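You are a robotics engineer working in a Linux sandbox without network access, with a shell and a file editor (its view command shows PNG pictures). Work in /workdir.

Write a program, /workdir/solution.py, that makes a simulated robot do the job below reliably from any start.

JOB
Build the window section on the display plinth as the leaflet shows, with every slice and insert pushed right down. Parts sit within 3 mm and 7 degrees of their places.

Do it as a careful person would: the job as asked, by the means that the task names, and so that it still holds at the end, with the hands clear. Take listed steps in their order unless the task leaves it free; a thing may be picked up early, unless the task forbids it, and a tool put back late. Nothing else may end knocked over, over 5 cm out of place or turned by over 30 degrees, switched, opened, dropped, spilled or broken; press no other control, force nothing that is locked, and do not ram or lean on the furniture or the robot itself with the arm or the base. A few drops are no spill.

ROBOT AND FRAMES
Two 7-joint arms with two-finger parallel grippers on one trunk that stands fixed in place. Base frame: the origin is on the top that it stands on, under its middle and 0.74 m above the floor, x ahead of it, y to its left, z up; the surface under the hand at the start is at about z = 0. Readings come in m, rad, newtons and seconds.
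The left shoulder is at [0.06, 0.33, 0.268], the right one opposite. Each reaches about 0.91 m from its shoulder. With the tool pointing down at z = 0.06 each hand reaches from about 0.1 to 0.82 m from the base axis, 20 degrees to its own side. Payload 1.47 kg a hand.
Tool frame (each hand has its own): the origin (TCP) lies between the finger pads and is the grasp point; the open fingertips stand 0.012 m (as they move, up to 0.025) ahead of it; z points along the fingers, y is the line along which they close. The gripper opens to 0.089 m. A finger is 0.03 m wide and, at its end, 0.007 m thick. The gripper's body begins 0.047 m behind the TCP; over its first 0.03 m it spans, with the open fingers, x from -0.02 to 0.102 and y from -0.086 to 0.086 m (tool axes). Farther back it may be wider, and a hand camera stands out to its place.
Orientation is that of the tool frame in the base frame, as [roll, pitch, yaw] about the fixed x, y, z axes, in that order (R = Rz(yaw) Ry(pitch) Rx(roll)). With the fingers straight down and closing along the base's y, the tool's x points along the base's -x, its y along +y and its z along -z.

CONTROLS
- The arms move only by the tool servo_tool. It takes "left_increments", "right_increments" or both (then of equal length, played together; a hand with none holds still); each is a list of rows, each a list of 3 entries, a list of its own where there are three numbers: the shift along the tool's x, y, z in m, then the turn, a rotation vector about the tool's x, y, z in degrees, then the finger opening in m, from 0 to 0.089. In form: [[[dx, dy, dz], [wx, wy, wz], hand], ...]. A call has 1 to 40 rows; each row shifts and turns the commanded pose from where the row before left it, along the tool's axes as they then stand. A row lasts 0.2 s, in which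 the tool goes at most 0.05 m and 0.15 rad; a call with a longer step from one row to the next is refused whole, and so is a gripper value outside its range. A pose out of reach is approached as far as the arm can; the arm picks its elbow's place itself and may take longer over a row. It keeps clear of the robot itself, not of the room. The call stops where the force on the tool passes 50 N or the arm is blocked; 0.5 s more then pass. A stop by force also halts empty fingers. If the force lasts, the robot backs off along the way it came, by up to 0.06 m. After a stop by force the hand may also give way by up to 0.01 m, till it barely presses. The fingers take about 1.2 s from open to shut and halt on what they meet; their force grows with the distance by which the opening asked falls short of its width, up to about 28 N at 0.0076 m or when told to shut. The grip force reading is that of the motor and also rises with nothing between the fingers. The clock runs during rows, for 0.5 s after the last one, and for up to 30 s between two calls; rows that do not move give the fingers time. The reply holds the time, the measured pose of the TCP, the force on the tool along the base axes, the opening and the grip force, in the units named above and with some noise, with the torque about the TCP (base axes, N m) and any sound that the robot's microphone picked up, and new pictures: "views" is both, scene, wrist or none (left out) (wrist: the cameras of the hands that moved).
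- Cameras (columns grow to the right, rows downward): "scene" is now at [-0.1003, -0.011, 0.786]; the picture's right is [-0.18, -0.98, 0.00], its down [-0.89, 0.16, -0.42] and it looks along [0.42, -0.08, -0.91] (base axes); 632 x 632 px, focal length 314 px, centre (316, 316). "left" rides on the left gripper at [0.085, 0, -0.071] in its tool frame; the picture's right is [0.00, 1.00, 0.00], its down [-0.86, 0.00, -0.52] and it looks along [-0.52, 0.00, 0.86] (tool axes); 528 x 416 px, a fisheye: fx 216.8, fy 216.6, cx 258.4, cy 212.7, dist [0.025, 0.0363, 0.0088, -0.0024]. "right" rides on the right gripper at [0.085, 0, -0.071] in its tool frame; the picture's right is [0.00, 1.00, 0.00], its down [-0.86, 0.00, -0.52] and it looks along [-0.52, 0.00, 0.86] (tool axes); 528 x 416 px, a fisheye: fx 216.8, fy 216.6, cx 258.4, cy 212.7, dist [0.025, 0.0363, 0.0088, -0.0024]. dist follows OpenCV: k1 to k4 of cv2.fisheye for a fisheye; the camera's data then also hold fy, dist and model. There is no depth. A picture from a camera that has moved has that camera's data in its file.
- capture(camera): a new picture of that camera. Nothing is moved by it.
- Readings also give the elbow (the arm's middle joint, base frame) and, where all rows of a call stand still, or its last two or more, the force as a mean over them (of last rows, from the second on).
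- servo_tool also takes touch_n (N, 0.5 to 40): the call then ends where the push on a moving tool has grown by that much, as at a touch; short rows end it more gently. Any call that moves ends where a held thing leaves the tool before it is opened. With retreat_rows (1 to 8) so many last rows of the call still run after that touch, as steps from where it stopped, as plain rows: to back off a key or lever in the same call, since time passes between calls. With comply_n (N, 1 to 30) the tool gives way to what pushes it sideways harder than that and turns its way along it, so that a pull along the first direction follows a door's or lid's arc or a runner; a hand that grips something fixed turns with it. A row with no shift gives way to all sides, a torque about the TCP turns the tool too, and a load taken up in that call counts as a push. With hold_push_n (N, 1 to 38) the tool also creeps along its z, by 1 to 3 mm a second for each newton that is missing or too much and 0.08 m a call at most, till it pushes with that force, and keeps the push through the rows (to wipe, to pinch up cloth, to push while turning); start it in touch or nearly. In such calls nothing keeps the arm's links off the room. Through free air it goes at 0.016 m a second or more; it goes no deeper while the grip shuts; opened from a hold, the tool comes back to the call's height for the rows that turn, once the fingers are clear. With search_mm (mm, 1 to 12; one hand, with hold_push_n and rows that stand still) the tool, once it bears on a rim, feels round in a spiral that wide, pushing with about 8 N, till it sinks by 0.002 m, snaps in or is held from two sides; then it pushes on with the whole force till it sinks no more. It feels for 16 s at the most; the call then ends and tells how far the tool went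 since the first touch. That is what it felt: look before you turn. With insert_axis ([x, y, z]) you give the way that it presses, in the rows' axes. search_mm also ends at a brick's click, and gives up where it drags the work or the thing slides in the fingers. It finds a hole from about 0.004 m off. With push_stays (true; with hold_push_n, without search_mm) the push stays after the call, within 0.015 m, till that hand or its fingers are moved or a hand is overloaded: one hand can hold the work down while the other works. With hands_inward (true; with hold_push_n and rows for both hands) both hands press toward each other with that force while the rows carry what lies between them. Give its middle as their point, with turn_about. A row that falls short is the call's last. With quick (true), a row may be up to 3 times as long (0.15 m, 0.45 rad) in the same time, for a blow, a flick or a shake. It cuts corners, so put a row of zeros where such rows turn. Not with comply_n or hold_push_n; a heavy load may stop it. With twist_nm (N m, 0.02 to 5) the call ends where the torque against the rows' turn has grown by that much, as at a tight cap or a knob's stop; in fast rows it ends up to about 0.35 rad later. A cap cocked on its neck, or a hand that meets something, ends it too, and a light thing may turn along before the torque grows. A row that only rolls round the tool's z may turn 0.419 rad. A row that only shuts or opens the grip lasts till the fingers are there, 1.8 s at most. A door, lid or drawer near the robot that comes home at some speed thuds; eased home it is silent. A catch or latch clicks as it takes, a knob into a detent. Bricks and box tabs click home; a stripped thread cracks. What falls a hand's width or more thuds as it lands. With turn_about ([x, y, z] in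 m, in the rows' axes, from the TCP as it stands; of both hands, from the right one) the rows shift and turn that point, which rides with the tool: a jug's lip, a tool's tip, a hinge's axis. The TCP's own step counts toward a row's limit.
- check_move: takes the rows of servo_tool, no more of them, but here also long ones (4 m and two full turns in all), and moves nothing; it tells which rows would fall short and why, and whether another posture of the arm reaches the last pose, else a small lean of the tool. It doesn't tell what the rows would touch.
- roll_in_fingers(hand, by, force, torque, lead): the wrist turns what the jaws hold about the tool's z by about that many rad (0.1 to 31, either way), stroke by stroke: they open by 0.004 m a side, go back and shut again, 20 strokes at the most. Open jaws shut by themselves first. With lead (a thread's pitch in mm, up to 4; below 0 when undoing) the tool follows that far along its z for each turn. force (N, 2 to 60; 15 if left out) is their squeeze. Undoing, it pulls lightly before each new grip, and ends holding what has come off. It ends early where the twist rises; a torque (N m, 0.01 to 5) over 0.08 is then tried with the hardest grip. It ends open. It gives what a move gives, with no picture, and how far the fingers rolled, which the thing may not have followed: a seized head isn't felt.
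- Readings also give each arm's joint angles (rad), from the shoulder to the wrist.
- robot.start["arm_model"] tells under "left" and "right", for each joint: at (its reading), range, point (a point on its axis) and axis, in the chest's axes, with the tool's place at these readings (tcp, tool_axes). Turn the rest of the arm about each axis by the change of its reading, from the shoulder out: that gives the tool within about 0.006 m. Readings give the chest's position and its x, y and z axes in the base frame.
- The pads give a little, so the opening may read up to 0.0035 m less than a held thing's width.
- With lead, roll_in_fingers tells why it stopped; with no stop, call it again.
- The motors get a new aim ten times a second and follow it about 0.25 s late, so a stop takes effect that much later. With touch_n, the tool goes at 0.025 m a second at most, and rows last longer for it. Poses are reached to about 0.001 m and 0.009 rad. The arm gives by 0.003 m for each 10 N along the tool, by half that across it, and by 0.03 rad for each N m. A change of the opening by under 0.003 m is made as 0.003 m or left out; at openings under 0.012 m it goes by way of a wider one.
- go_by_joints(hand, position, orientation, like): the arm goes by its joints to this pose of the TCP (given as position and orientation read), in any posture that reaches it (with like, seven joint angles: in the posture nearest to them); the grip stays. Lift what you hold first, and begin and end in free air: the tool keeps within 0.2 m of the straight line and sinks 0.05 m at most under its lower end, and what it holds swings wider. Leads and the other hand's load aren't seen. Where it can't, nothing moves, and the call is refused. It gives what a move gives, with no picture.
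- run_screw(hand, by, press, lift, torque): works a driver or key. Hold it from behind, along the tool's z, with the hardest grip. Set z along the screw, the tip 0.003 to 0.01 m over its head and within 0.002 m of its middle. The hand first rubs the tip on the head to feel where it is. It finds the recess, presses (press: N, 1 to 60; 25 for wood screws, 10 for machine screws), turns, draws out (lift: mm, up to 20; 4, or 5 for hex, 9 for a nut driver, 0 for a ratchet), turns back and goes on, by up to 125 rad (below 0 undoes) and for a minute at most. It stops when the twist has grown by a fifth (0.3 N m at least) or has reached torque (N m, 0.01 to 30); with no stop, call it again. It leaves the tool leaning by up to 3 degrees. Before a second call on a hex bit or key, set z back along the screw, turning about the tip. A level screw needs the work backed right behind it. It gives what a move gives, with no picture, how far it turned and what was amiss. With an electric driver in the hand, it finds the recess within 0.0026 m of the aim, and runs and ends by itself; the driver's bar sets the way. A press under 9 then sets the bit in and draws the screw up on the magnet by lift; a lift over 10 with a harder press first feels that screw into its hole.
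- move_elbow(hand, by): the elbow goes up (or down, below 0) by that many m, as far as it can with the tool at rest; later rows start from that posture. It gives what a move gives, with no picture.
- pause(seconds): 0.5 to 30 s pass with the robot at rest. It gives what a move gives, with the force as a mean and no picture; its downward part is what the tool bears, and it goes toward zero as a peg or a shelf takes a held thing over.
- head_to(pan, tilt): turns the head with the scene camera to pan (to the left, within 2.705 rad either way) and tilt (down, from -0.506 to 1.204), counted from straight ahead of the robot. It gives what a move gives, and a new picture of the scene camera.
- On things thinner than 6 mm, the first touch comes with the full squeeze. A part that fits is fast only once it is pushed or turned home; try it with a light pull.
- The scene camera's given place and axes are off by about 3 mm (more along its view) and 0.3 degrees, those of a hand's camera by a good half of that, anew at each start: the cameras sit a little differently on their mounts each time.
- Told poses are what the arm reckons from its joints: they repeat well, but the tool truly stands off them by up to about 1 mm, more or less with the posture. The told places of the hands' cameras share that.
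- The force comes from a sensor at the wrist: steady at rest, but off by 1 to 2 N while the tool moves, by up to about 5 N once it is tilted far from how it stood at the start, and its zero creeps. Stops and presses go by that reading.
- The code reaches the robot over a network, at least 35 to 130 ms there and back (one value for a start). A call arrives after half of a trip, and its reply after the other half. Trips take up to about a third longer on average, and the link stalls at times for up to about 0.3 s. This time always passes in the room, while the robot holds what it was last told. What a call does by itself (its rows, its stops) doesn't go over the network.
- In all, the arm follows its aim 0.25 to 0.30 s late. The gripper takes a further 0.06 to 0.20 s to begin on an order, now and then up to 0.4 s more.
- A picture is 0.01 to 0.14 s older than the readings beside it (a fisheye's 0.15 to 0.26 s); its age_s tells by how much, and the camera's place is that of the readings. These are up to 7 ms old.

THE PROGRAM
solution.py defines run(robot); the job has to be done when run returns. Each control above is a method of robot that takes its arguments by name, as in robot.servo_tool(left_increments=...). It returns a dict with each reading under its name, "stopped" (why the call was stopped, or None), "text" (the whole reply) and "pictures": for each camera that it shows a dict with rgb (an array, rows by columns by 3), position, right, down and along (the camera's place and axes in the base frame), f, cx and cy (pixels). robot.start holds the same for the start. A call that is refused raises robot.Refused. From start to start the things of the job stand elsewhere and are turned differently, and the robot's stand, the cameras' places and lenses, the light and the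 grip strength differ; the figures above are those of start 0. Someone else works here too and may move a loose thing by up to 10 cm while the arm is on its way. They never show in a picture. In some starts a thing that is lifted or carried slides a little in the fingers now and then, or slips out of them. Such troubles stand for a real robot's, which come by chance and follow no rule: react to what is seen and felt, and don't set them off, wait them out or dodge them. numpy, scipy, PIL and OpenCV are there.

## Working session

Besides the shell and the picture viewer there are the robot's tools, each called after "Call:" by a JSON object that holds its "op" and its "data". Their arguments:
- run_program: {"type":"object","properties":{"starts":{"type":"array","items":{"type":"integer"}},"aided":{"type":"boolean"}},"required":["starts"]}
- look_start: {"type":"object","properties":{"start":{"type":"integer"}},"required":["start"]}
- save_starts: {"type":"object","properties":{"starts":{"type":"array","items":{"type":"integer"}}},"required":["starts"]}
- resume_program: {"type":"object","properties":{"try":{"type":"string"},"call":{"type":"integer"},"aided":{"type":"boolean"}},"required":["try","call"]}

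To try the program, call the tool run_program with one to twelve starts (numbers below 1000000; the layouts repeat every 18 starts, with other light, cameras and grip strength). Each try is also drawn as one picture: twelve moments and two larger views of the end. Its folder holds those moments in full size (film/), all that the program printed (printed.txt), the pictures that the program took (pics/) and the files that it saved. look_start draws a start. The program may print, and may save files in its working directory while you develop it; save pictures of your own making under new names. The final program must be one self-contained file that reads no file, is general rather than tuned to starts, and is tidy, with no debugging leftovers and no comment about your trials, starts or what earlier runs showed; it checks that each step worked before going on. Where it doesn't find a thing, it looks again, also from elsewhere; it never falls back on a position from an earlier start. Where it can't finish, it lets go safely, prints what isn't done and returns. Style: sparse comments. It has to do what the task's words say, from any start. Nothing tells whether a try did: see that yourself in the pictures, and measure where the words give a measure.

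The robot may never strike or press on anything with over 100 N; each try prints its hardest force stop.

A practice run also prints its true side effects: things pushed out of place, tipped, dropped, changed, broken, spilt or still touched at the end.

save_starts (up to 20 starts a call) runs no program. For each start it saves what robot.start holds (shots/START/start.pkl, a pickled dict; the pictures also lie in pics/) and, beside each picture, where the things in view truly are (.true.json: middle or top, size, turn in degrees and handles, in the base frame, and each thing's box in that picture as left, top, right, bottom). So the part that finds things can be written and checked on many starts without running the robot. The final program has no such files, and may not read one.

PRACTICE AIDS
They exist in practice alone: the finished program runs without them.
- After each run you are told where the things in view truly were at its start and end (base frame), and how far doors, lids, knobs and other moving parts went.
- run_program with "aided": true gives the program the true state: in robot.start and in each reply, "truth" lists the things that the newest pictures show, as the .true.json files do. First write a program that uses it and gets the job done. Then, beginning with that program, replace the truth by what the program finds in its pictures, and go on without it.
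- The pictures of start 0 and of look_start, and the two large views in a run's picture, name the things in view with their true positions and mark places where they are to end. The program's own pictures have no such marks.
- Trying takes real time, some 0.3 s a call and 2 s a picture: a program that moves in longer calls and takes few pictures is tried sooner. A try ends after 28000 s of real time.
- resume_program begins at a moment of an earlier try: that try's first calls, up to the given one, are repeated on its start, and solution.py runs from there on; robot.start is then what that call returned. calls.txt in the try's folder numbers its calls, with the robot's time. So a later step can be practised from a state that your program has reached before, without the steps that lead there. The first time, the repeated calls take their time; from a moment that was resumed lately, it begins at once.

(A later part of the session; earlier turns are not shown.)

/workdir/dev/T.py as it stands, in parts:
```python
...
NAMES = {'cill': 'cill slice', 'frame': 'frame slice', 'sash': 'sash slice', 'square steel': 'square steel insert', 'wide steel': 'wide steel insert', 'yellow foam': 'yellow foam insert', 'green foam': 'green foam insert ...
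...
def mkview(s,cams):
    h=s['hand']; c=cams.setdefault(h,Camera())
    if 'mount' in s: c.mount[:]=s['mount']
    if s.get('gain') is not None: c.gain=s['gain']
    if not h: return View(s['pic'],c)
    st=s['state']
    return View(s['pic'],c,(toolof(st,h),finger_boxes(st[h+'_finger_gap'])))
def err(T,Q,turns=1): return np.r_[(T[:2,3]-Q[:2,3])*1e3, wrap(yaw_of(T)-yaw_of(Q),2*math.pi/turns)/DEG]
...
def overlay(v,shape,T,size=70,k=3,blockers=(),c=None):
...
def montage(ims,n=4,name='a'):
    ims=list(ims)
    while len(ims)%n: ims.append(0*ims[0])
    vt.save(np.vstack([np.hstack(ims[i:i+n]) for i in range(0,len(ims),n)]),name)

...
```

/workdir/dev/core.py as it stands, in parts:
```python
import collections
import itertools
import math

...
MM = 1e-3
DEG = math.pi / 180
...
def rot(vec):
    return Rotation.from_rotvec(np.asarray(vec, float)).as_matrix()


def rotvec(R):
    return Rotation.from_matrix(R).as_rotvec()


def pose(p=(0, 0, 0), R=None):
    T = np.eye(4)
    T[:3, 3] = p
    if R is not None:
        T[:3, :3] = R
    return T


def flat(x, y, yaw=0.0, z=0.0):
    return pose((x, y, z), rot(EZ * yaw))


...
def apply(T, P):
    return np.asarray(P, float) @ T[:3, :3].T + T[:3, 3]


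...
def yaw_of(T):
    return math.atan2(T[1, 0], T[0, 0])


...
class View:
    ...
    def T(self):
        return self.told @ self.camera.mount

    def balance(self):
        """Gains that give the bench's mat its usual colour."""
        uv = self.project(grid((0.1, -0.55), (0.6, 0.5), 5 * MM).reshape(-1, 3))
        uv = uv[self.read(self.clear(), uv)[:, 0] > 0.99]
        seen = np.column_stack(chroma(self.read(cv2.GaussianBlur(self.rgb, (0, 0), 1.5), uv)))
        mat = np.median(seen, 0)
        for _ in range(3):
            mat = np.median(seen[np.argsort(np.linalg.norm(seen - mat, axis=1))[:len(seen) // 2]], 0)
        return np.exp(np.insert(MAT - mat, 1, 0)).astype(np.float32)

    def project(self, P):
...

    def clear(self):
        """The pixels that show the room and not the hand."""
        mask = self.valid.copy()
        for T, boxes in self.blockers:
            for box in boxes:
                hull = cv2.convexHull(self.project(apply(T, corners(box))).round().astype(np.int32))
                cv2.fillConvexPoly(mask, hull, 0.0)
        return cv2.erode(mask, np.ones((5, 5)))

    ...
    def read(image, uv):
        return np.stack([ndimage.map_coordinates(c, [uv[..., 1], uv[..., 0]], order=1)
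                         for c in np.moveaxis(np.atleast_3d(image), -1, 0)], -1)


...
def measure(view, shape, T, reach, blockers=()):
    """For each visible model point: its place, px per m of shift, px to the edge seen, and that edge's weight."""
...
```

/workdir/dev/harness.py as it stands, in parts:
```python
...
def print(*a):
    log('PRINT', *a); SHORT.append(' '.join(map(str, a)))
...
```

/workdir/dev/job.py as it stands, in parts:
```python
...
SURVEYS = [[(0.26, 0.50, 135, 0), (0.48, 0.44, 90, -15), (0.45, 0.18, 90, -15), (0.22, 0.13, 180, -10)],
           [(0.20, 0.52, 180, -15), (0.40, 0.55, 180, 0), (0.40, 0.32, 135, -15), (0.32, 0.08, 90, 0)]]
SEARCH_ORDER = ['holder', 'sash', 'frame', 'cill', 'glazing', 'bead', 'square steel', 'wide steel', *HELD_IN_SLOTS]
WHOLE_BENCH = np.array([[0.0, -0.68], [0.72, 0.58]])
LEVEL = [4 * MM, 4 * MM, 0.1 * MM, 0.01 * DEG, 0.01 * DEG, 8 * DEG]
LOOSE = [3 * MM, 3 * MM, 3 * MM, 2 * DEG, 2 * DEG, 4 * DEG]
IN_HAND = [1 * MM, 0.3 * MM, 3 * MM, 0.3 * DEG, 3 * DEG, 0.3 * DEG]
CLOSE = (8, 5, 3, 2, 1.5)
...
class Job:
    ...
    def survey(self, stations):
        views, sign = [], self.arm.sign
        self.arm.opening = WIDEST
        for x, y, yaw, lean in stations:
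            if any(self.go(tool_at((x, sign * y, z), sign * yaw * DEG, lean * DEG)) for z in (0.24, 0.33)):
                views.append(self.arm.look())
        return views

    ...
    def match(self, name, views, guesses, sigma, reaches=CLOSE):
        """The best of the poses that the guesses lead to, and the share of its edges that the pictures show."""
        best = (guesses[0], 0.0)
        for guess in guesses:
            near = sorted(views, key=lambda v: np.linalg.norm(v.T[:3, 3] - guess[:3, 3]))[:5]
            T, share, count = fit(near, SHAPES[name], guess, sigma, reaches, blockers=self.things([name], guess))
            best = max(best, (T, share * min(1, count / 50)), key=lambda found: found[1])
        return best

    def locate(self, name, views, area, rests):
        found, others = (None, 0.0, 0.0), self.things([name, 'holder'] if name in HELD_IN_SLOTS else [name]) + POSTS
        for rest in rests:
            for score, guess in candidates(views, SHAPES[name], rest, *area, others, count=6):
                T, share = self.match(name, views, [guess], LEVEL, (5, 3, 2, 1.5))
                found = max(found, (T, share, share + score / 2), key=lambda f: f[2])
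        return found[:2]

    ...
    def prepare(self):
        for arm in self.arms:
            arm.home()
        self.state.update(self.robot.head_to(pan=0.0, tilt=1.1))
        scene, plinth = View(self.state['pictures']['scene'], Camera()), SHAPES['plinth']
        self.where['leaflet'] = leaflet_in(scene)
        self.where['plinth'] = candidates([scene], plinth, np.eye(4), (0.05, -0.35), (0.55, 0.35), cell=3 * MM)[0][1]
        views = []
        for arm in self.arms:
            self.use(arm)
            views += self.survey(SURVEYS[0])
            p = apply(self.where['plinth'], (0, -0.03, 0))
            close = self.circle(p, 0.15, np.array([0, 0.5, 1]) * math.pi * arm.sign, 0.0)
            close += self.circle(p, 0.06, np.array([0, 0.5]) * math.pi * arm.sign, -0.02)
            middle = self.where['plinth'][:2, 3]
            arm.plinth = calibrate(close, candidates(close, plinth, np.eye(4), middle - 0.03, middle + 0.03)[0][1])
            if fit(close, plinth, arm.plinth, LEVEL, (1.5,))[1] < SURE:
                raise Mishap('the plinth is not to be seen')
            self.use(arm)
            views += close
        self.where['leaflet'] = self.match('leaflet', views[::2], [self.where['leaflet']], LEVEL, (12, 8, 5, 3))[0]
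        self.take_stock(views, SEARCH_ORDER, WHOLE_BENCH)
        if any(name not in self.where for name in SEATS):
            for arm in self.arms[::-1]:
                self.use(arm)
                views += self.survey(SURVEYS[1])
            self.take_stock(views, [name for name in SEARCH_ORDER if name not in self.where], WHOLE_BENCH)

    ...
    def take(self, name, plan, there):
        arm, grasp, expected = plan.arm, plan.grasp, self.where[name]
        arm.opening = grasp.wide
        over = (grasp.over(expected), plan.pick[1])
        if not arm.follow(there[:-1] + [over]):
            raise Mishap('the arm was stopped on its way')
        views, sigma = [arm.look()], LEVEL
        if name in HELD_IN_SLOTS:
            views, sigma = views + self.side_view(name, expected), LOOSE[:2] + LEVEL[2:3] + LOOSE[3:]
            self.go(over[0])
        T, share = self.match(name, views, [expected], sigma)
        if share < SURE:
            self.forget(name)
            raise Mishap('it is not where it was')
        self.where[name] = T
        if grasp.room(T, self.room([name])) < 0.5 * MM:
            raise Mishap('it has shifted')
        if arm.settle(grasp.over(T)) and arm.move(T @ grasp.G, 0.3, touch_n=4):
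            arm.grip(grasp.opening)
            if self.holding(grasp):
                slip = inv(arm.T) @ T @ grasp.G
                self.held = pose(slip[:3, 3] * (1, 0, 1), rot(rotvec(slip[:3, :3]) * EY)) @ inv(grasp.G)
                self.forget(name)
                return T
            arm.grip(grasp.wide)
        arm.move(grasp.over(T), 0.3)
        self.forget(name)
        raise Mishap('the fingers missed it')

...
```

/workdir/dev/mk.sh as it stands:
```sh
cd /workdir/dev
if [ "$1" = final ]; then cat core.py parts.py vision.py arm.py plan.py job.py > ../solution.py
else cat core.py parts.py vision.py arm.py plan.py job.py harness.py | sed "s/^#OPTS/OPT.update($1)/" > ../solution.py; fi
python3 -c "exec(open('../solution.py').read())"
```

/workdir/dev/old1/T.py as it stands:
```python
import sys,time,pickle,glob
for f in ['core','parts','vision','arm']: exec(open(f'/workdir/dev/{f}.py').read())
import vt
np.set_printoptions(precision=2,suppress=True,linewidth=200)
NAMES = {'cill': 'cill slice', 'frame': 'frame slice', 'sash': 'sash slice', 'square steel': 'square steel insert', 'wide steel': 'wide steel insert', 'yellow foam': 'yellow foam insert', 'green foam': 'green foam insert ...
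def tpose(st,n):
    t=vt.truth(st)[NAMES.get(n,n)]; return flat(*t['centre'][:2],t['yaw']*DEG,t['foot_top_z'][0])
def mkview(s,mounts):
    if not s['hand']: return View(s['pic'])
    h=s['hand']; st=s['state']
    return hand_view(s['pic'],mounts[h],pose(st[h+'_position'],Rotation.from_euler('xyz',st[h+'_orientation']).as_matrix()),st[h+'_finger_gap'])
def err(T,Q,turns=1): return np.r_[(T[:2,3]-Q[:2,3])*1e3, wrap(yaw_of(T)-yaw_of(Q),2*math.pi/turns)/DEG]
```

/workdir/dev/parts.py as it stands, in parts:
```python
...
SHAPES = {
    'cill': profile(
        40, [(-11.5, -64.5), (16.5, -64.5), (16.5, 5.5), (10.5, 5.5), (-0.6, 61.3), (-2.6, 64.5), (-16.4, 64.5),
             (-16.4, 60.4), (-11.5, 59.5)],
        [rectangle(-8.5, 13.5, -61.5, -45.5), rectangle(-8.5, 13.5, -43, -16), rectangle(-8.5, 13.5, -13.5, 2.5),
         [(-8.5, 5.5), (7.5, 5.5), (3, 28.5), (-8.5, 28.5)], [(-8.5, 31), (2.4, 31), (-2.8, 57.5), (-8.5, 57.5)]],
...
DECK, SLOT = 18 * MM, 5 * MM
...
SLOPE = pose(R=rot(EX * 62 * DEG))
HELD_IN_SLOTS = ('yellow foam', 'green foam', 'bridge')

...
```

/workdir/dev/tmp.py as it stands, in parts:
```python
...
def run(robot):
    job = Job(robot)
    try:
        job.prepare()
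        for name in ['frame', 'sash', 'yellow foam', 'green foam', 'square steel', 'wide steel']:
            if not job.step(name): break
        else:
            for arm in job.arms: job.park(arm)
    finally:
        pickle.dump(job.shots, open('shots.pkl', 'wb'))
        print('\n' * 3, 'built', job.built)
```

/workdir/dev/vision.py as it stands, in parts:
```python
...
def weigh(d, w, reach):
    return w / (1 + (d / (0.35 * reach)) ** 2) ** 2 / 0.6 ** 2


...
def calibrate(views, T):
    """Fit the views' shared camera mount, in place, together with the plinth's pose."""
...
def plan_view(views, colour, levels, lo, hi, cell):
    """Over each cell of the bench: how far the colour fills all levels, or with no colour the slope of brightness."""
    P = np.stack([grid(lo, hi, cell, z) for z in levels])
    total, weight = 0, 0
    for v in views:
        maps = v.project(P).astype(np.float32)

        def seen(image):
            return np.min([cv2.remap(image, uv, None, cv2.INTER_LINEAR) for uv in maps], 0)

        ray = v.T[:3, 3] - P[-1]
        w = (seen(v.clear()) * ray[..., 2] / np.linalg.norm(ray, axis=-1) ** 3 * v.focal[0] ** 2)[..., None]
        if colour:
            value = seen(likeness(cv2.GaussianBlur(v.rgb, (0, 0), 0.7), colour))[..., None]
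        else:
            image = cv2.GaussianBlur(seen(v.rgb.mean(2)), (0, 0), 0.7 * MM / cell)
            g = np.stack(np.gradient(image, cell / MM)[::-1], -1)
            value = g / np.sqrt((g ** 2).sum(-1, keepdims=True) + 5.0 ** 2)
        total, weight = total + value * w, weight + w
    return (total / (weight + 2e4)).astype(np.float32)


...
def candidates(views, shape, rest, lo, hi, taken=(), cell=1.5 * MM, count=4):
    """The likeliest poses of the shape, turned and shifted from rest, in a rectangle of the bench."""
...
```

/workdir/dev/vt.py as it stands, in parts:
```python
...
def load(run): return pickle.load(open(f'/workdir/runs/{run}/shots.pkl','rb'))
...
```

```bash
cd /workdir/dev; cat > t11.py <<'E'
exec(open('T.py').read())
run='../runs/029_start8'; S=pickle.load(open(run+'/shots.pkl','rb'))
cams={}
last={s['hand']:s for s in S}
V=[mkview({**s,'mount':last[s['hand']]['mount']},cams) for s in S]
st=8
tr=S[-1]['truth']
t=tr['blue glazing bridge']; Q=flat(*t['centre'][:2],t['yaw']*DEG,0.005)
V.sort(key=lambda v: np.linalg.norm(v.T[:3,3]-Q[:3,3]))
montage([overlay(v,SHAPES['bridge'],Q,size=60,k=3) for v in V[:8]])
print([np.round(v.T[:3,3]*1e3) for v in V[:8]], Q[:3,3])
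E
python3 t11.py
```

```text
[array([ 329., -113.,  130.]), array([415., -51., 219.]), array([411., -45., 216.]), array([324.,  17., 126.]), array([ 330., -133.,  220.]), array([267., -48., 130.]), array([262., -49., 126.]), array([325.,  38., 215.])] [ 0.52 -0.11  0.01]
```

View /workdir/v/a.png

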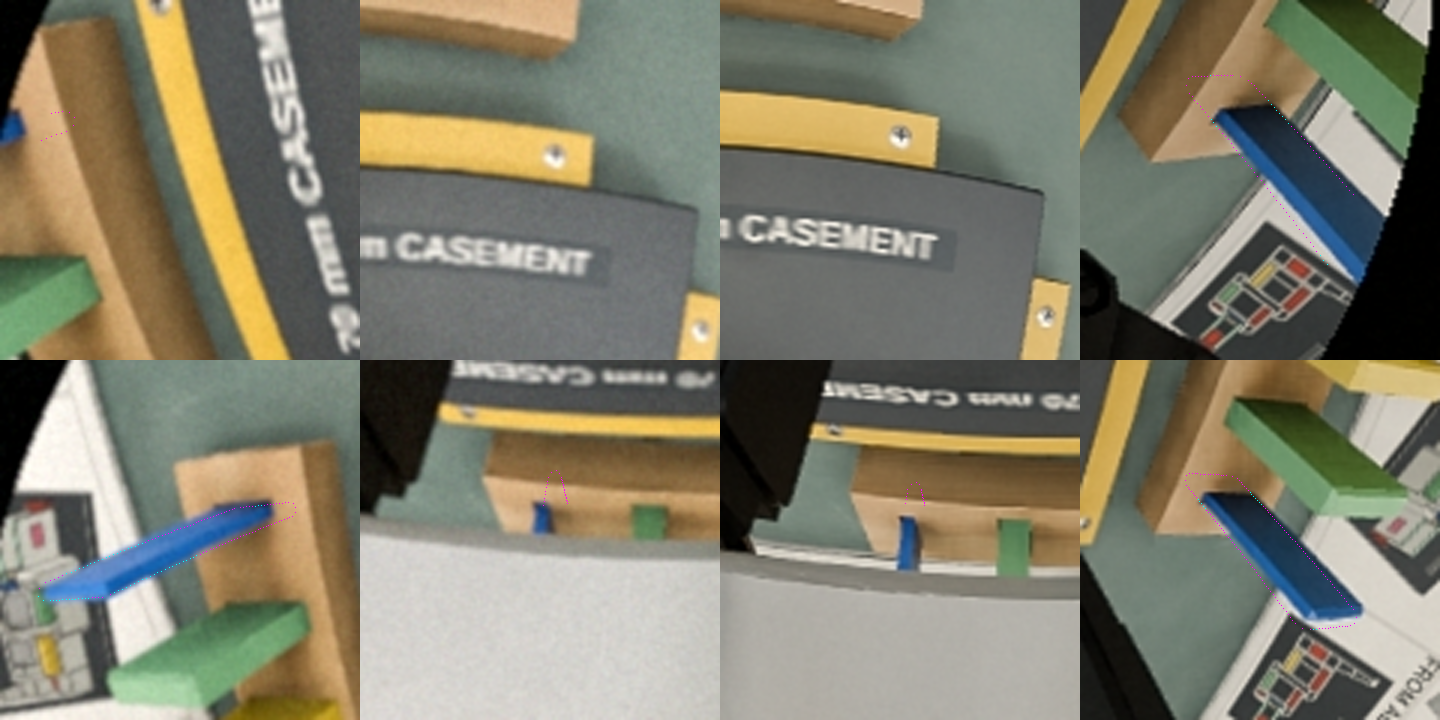

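```bash
cd /workdir/dev; cat > t12.py <<'E'
exec(open('T.py').read())
def truecal(views,things):
    mount=views[0].camera.mount; x=np.r_[mount[:3,3],rotvec(mount[:3,:3])]
    prior=1/np.array([3*MM]*3+[0.3*DEG]*3)**2
    for reach in (5,3,2,1.5,1.5):
        H,b=np.diag(prior),-prior*x
        for v in views:
          for shape,T in things:
            _,P,g,d,w=measure(v,shape,T,reach)
            if not len(d): continue
            W,C=weigh(d,w,reach),v.T
            J=np.hstack([-g@C[:3,:3],-np.cross(P-C[:3,3],g)@C[:3,:3]])
            H,b=H+J.T@(J*W[:,None]),b+J.T@(W*d)
        x+=np.linalg.solve(H,b); mount[:]=pose(x[:3],rot(x[3:]))
    return x
for run in sys.argv[1:]:
    S=pickle.load(open(run+'/shots.pkl','rb')); tr=S[-1]['truth']
    def tp(n): t=tr[NAMES[n]]; return flat(*t['centre'][:2],t['yaw']*DEG,t['foot_top_z'][0] if n!='plinth' else 0)
    things=[(SHAPES[n],tp(n)) for n in ('plinth','cill','frame','sash','bead','square steel','wide steel') if NAMES[n] in tr]
    for h in ('right','left'):
        cams={}; mine=[s for s in S if s['hand']==h]
        V=[mkview({**s,'mount':np.eye(4)},cams) for s in mine]
        close=[v for v,s in zip(V,mine) if 'circle' in s['tag']]
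        P=calibrate(close,tp('plinth')); m=cams[h].mount
        print(run[-10:],h,len(close),'close',m[:3,3]/MM,rotvec(m[:3,:3])/DEG,err(P,tp('plinth')))
        m[:]=np.eye(4); P=calibrate(V,tp('plinth'))
        print('        all',len(V),m[:3,3]/MM,rotvec(m[:3,:3])/DEG,err(P,tp('plinth')))
        x=truecal(V,things); print('       true',x[:3]/MM,x[3:]/DEG)
E
python3 t12.py ../runs/029_start8 ../runs/029_start2
```

```text
029_start8 right 5 close [-1.72 -1.33  3.99] [-0.16  0.39 -0.28] [-0.35  0.6   0.49]
        all 13 [-0.89 -1.21  3.86] [-0.13  0.07  0.2 ] [-0.33  0.3  -0.07]
       true [-0.46 -0.64  4.16] [0.03 0.03 0.18]
029_start8 left 5 close [1.55 0.86 1.52] [-0.18  0.1   0.06] [-1.03  0.05 -0.25]
        all 13 [1.42 0.85 1.44] [-0.18  0.18 -0.13] [-1.09  0.16 -0.03]
       true [0.19 0.69 1.72] [-0.15  0.31 -0.12]
029_start2 right 5 close [ 0.1   1.56 -2.99] [0.13 0.14 0.19] [-0.44  0.54 -0.21]
        all 9 [-0.07  1.72 -2.98] [ 0.18  0.22 -0.02] [-0.45  0.68 -0.  ]
       true [ 0.48  1.91 -2.83] [0.15 0.15 0.02]
029_start2 left 5 close [ 0.08 -0.46  0.5 ] [-0.22  0.    0.07] [0.3  1.   0.01]
        all 9 [ 0.21 -0.53  0.53] [-0.24 -0.04  0.09] [ 0.27  0.98 -0.03]
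       true [ 0.64 -0.62  0.1 ] [-0.23 -0.11  0.12]
```

```bash
cd /workdir/dev; python3 - <<'E'
import re
def sub(f,a,b):
    s=open(f).read(); assert s.count(a)==1,(f,a,s.count(a)); open(f,'w').write(s.replace(a,b))
sub('core.py','''    def clear(self):
        """The pixels that show the room and not the hand."""
''','''    def sees(self, P):
        """The share of the points that are in the picture and not behind the hand."""
        return self.read(self.clear, self.project(P)).mean()

    @functools.cached_property
    def clear(self):
        """The pixels that show the room and not the hand."""
''')
sub('core.py','self.read(self.clear(), uv)','self.read(self.clear, uv)')
sub('core.py','import collections\n','import collections\nimport functools\n')
sub('vision.py','seen(v.clear())','seen(v.clear)')
sub('parts.py',"HELD_IN_SLOTS = ('yellow foam', 'green foam', 'bridge')",
"SLOTS = {'yellow foam': flat(-42 * MM, 0, 90 * DEG, SLOT), 'green foam': flat(0, 0, 90 * DEG, SLOT),\n         'bridge': flat(40 * MM, 0, 0, SLOT)}")
s=open('job.py').read()
s=s.replace("'square steel', 'wide steel', *HELD_IN_SLOTS]","'square steel', 'wide steel']").replace('HELD_IN_SLOTS','SLOTS')
open('job.py','w').write(s)
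sub('job.py','''            near = sorted(views, key=lambda v: np.linalg.norm(v.T[:3, 3] - guess[:3, 3]))[:5]
''','''            P = apply(guess, SHAPES[name].points[::20])
            near = sorted(views, key=lambda v: -v.sees(P) / np.linalg.norm(v.T[:3, 3] - P.mean(0)))[:5]
''')
sub('job.py','''            T, share = self.locate(name, views, area, [flat(0, 0, 0, SLOT if name in SLOTS else 0)])
            if share > 0.38:
                self.where[name] = T
''','''            T, share = self.locate(name, views, area, [np.eye(4)])
            if share > 0.38:
                self.where[name] = T
        for name, slot in SLOTS.items():
            if 'holder' in self.where and name not in self.where:
                guesses = [self.where['holder'] @ flat(0, 0, turn) @ slot for turn in (0, math.pi)]
                T, share = self.match(name, views, guesses, IN_SLOT)
                if share > 0.38:
                    self.where[name] = T
''')
sub('job.py',"IN_HAND =","IN_SLOT = [3 * MM, 3 * MM, 0.1 * MM, 2 * DEG, 2 * DEG, 3 * DEG]\nIN_HAND =")
sub('job.py',"LOOSE[:2] + LEVEL[2:3] + LOOSE[3:]","IN_SLOT")
sub('job.py','''            views += self.survey(SURVEYS[0])
            p = apply(self.where['plinth'], (0, -0.03, 0))
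''','''            wide = self.survey(SURVEYS[0])
            p = apply(self.where['plinth'], (0, -0.03, 0))
''')
sub('job.py','''            arm.plinth = calibrate(close, candidates(close, plinth, np.eye(4), middle - 0.03, middle + 0.03)[0][1])
''','''            rough = candidates(close, plinth, np.eye(4), middle - 0.03, middle + 0.03)[0][1]
            arm.plinth = calibrate(close + wide, calibrate(close, rough))
''')
sub('job.py','''            views += close
''','''            views += close + wide
''')
sub('job.py',"self.match('leaflet', views[::2],","self.match('leaflet', views,")
sub('harness.py','''return f'true {t["centre"]} {t["yaw"]}\'''','''return f'err {(apply(T, (0, 0.15, 0)) - t["centre"]) / MM} {yaw_of(T) / DEG - t["yaw"]:.1f}\'''')
E
sh mk.sh ""
```

```text
(no output)
```

Call:
{"op": "run_program", "data": {"starts": [2,8], "aided": true}}

```text
start 2: the program ran to its end; ended at 633 s after 394 calls; force stops 0; side effects: none; picture: runs/030_start2/film.png
truly, at the start (base frame, m): cill slice middle [0.343, 0.138, 0.02], turned -54.0 degrees; frame slice middle [0.223, -0.317, 0.025], turned 177.0 degrees; sash slice middle [0.08, 0.166, 0.03], turned 82.0 degrees; bead slice middle [0.102, -0.425, 0.045], turned -121.0 degrees; glazing slice middle [0.345, -0.265, 0.038], turned 137.0 degrees; square steel insert middle [0.318, -0.382, 0.037], turned 46.0 degrees; wide steel insert middle [0.268, 0.315, 0.042], turned -112.0 degrees; yellow foam insert middle [0.328, -0.085, 0.04], turned -6.0 degrees; green foam insert middle [0.324, -0.127, 0.045], turned -6.0 degrees; blue glazing bridge middle [0.32, -0.167, 0.052], turned -96.0 degrees; leaflet middle [0.503, -0.229, 0.133], turned -92.0 degrees; insert holder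 middle [0.324, -0.127, 0.011], turned -96.0 degrees; display plinth middle [0.16, -0.1, 0.016], turned -90.0 degrees
truly, at the end (base frame, m): cill slice middle [0.168, -0.001, 0.041], turned -90.0 degrees; frame slice middle [0.137, -0.059, 0.043], turned -91.0 degrees; sash slice middle [0.123, -0.11, 0.048], turned -89.0 degrees; bead slice middle [0.102, -0.425, 0.045], turned -121.0 degrees; glazing slice middle [0.345, -0.265, 0.038], turned 137.0 degrees; square steel insert middle [0.138, -0.056, 0.055], turned 89.0 degrees; wide steel insert middle [0.123, -0.109, 0.06], turned -90.0 degrees; yellow foam insert middle [0.112, -0.052, 0.091], turned 90.0 degrees; green foam insert middle [0.324, -0.127, 0.045], turned -6.0 degrees; blue glazing bridge middle [0.32, -0.167, 0.052], turned -96.0 degrees; display plinth middle [0.16, -0.1, 0.016], turned -90.0 degrees; insert holder middle [0.324, -0.127, 0.011], turned -96.0 degrees; leaflet middle [0.503, -0.229, 0.133], turned -92.0 degrees
sash: it is not where it was; sash: the lift was cut short; square steel: the lift was cut short; yellow foam: no arm can take it; yellow foam: no arm can take it; yellow foam: no arm can take it; yellow foam: no arm can take it; yellow foam: no arm can take it; yellow foam: no arm can take it; yellow foam: no arm can take it; yellow foam: no arm can take it; Stopped: the yellow foam could not be fitted | built 5 real 607

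start 8: the program ran to its end; ended at 978 s after 661 calls; force stops 0; side effects: none; picture: runs/030_start8/film.png
truly, at the start (base frame, m): cill slice middle [0.389, 0.218, 0.02], turned -90.0 degrees; frame slice middle [0.181, -0.265, 0.025], turned -116.0 degrees; sash slice middle [0.194, 0.171, 0.03], turned 3.0 degrees; bead slice middle [0.298, -0.411, 0.045], turned -123.0 degrees; glazing slice middle [0.407, -0.322, 0.038], turned 128.0 degrees; square steel insert middle [0.591, -0.364, 0.037], turned 71.0 degrees; wide steel insert middle [0.598, 0.329, 0.042], turned -118.0 degrees; yellow foam insert middle [0.528, -0.025, 0.04], turned -3.0 degrees; green foam insert middle [0.526, -0.067, 0.045], turned -3.0 degrees; blue glazing bridge middle [0.523, -0.106, 0.052], turned -93.0 degrees; display plinth middle [0.36, -0.05, 0.016], turned -90.0 degrees; insert holder middle [0.526, -0.067, 0.011], turned -93.0 degrees; leaflet middle [0.704, -0.114, 0.133], turned -87.0 degrees
truly, at the end (base frame, m): cill slice middle [0.368, 0.046, 0.038], turned -90.0 degrees; frame slice middle [0.339, -0.009, 0.043], turned -89.0 degrees; sash slice middle [0.324, -0.06, 0.048], turned -89.0 degrees; bead slice middle [0.298, -0.411, 0.045], turned -123.0 degrees; glazing slice middle [0.407, -0.322, 0.038], turned 128.0 degrees; square steel insert middle [0.339, -0.006, 0.055], turned 91.0 degrees; wide steel insert middle [0.324, -0.059, 0.06], turned -88.0 degrees; yellow foam insert middle [0.313, 0.008, 0.085], turned 91.0 degrees; green foam insert middle [0.526, -0.067, 0.045], turned -3.0 degrees; blue glazing bridge middle [0.523, -0.106, 0.052], turned -93.0 degrees
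yellow foam: it did not stay where it was put; yellow foam: it is not to be seen; yellow foam: it is not to be seen; yellow foam: it is not to be seen; yellow foam: it is not to be seen; yellow foam: it is not to be seen; yellow foam: it is not to be seen; yellow foam: it is not to be seen; yellow foam: it is not to be seen; Stopped: the yellow foam could not be fitted | built 5 real 851
```

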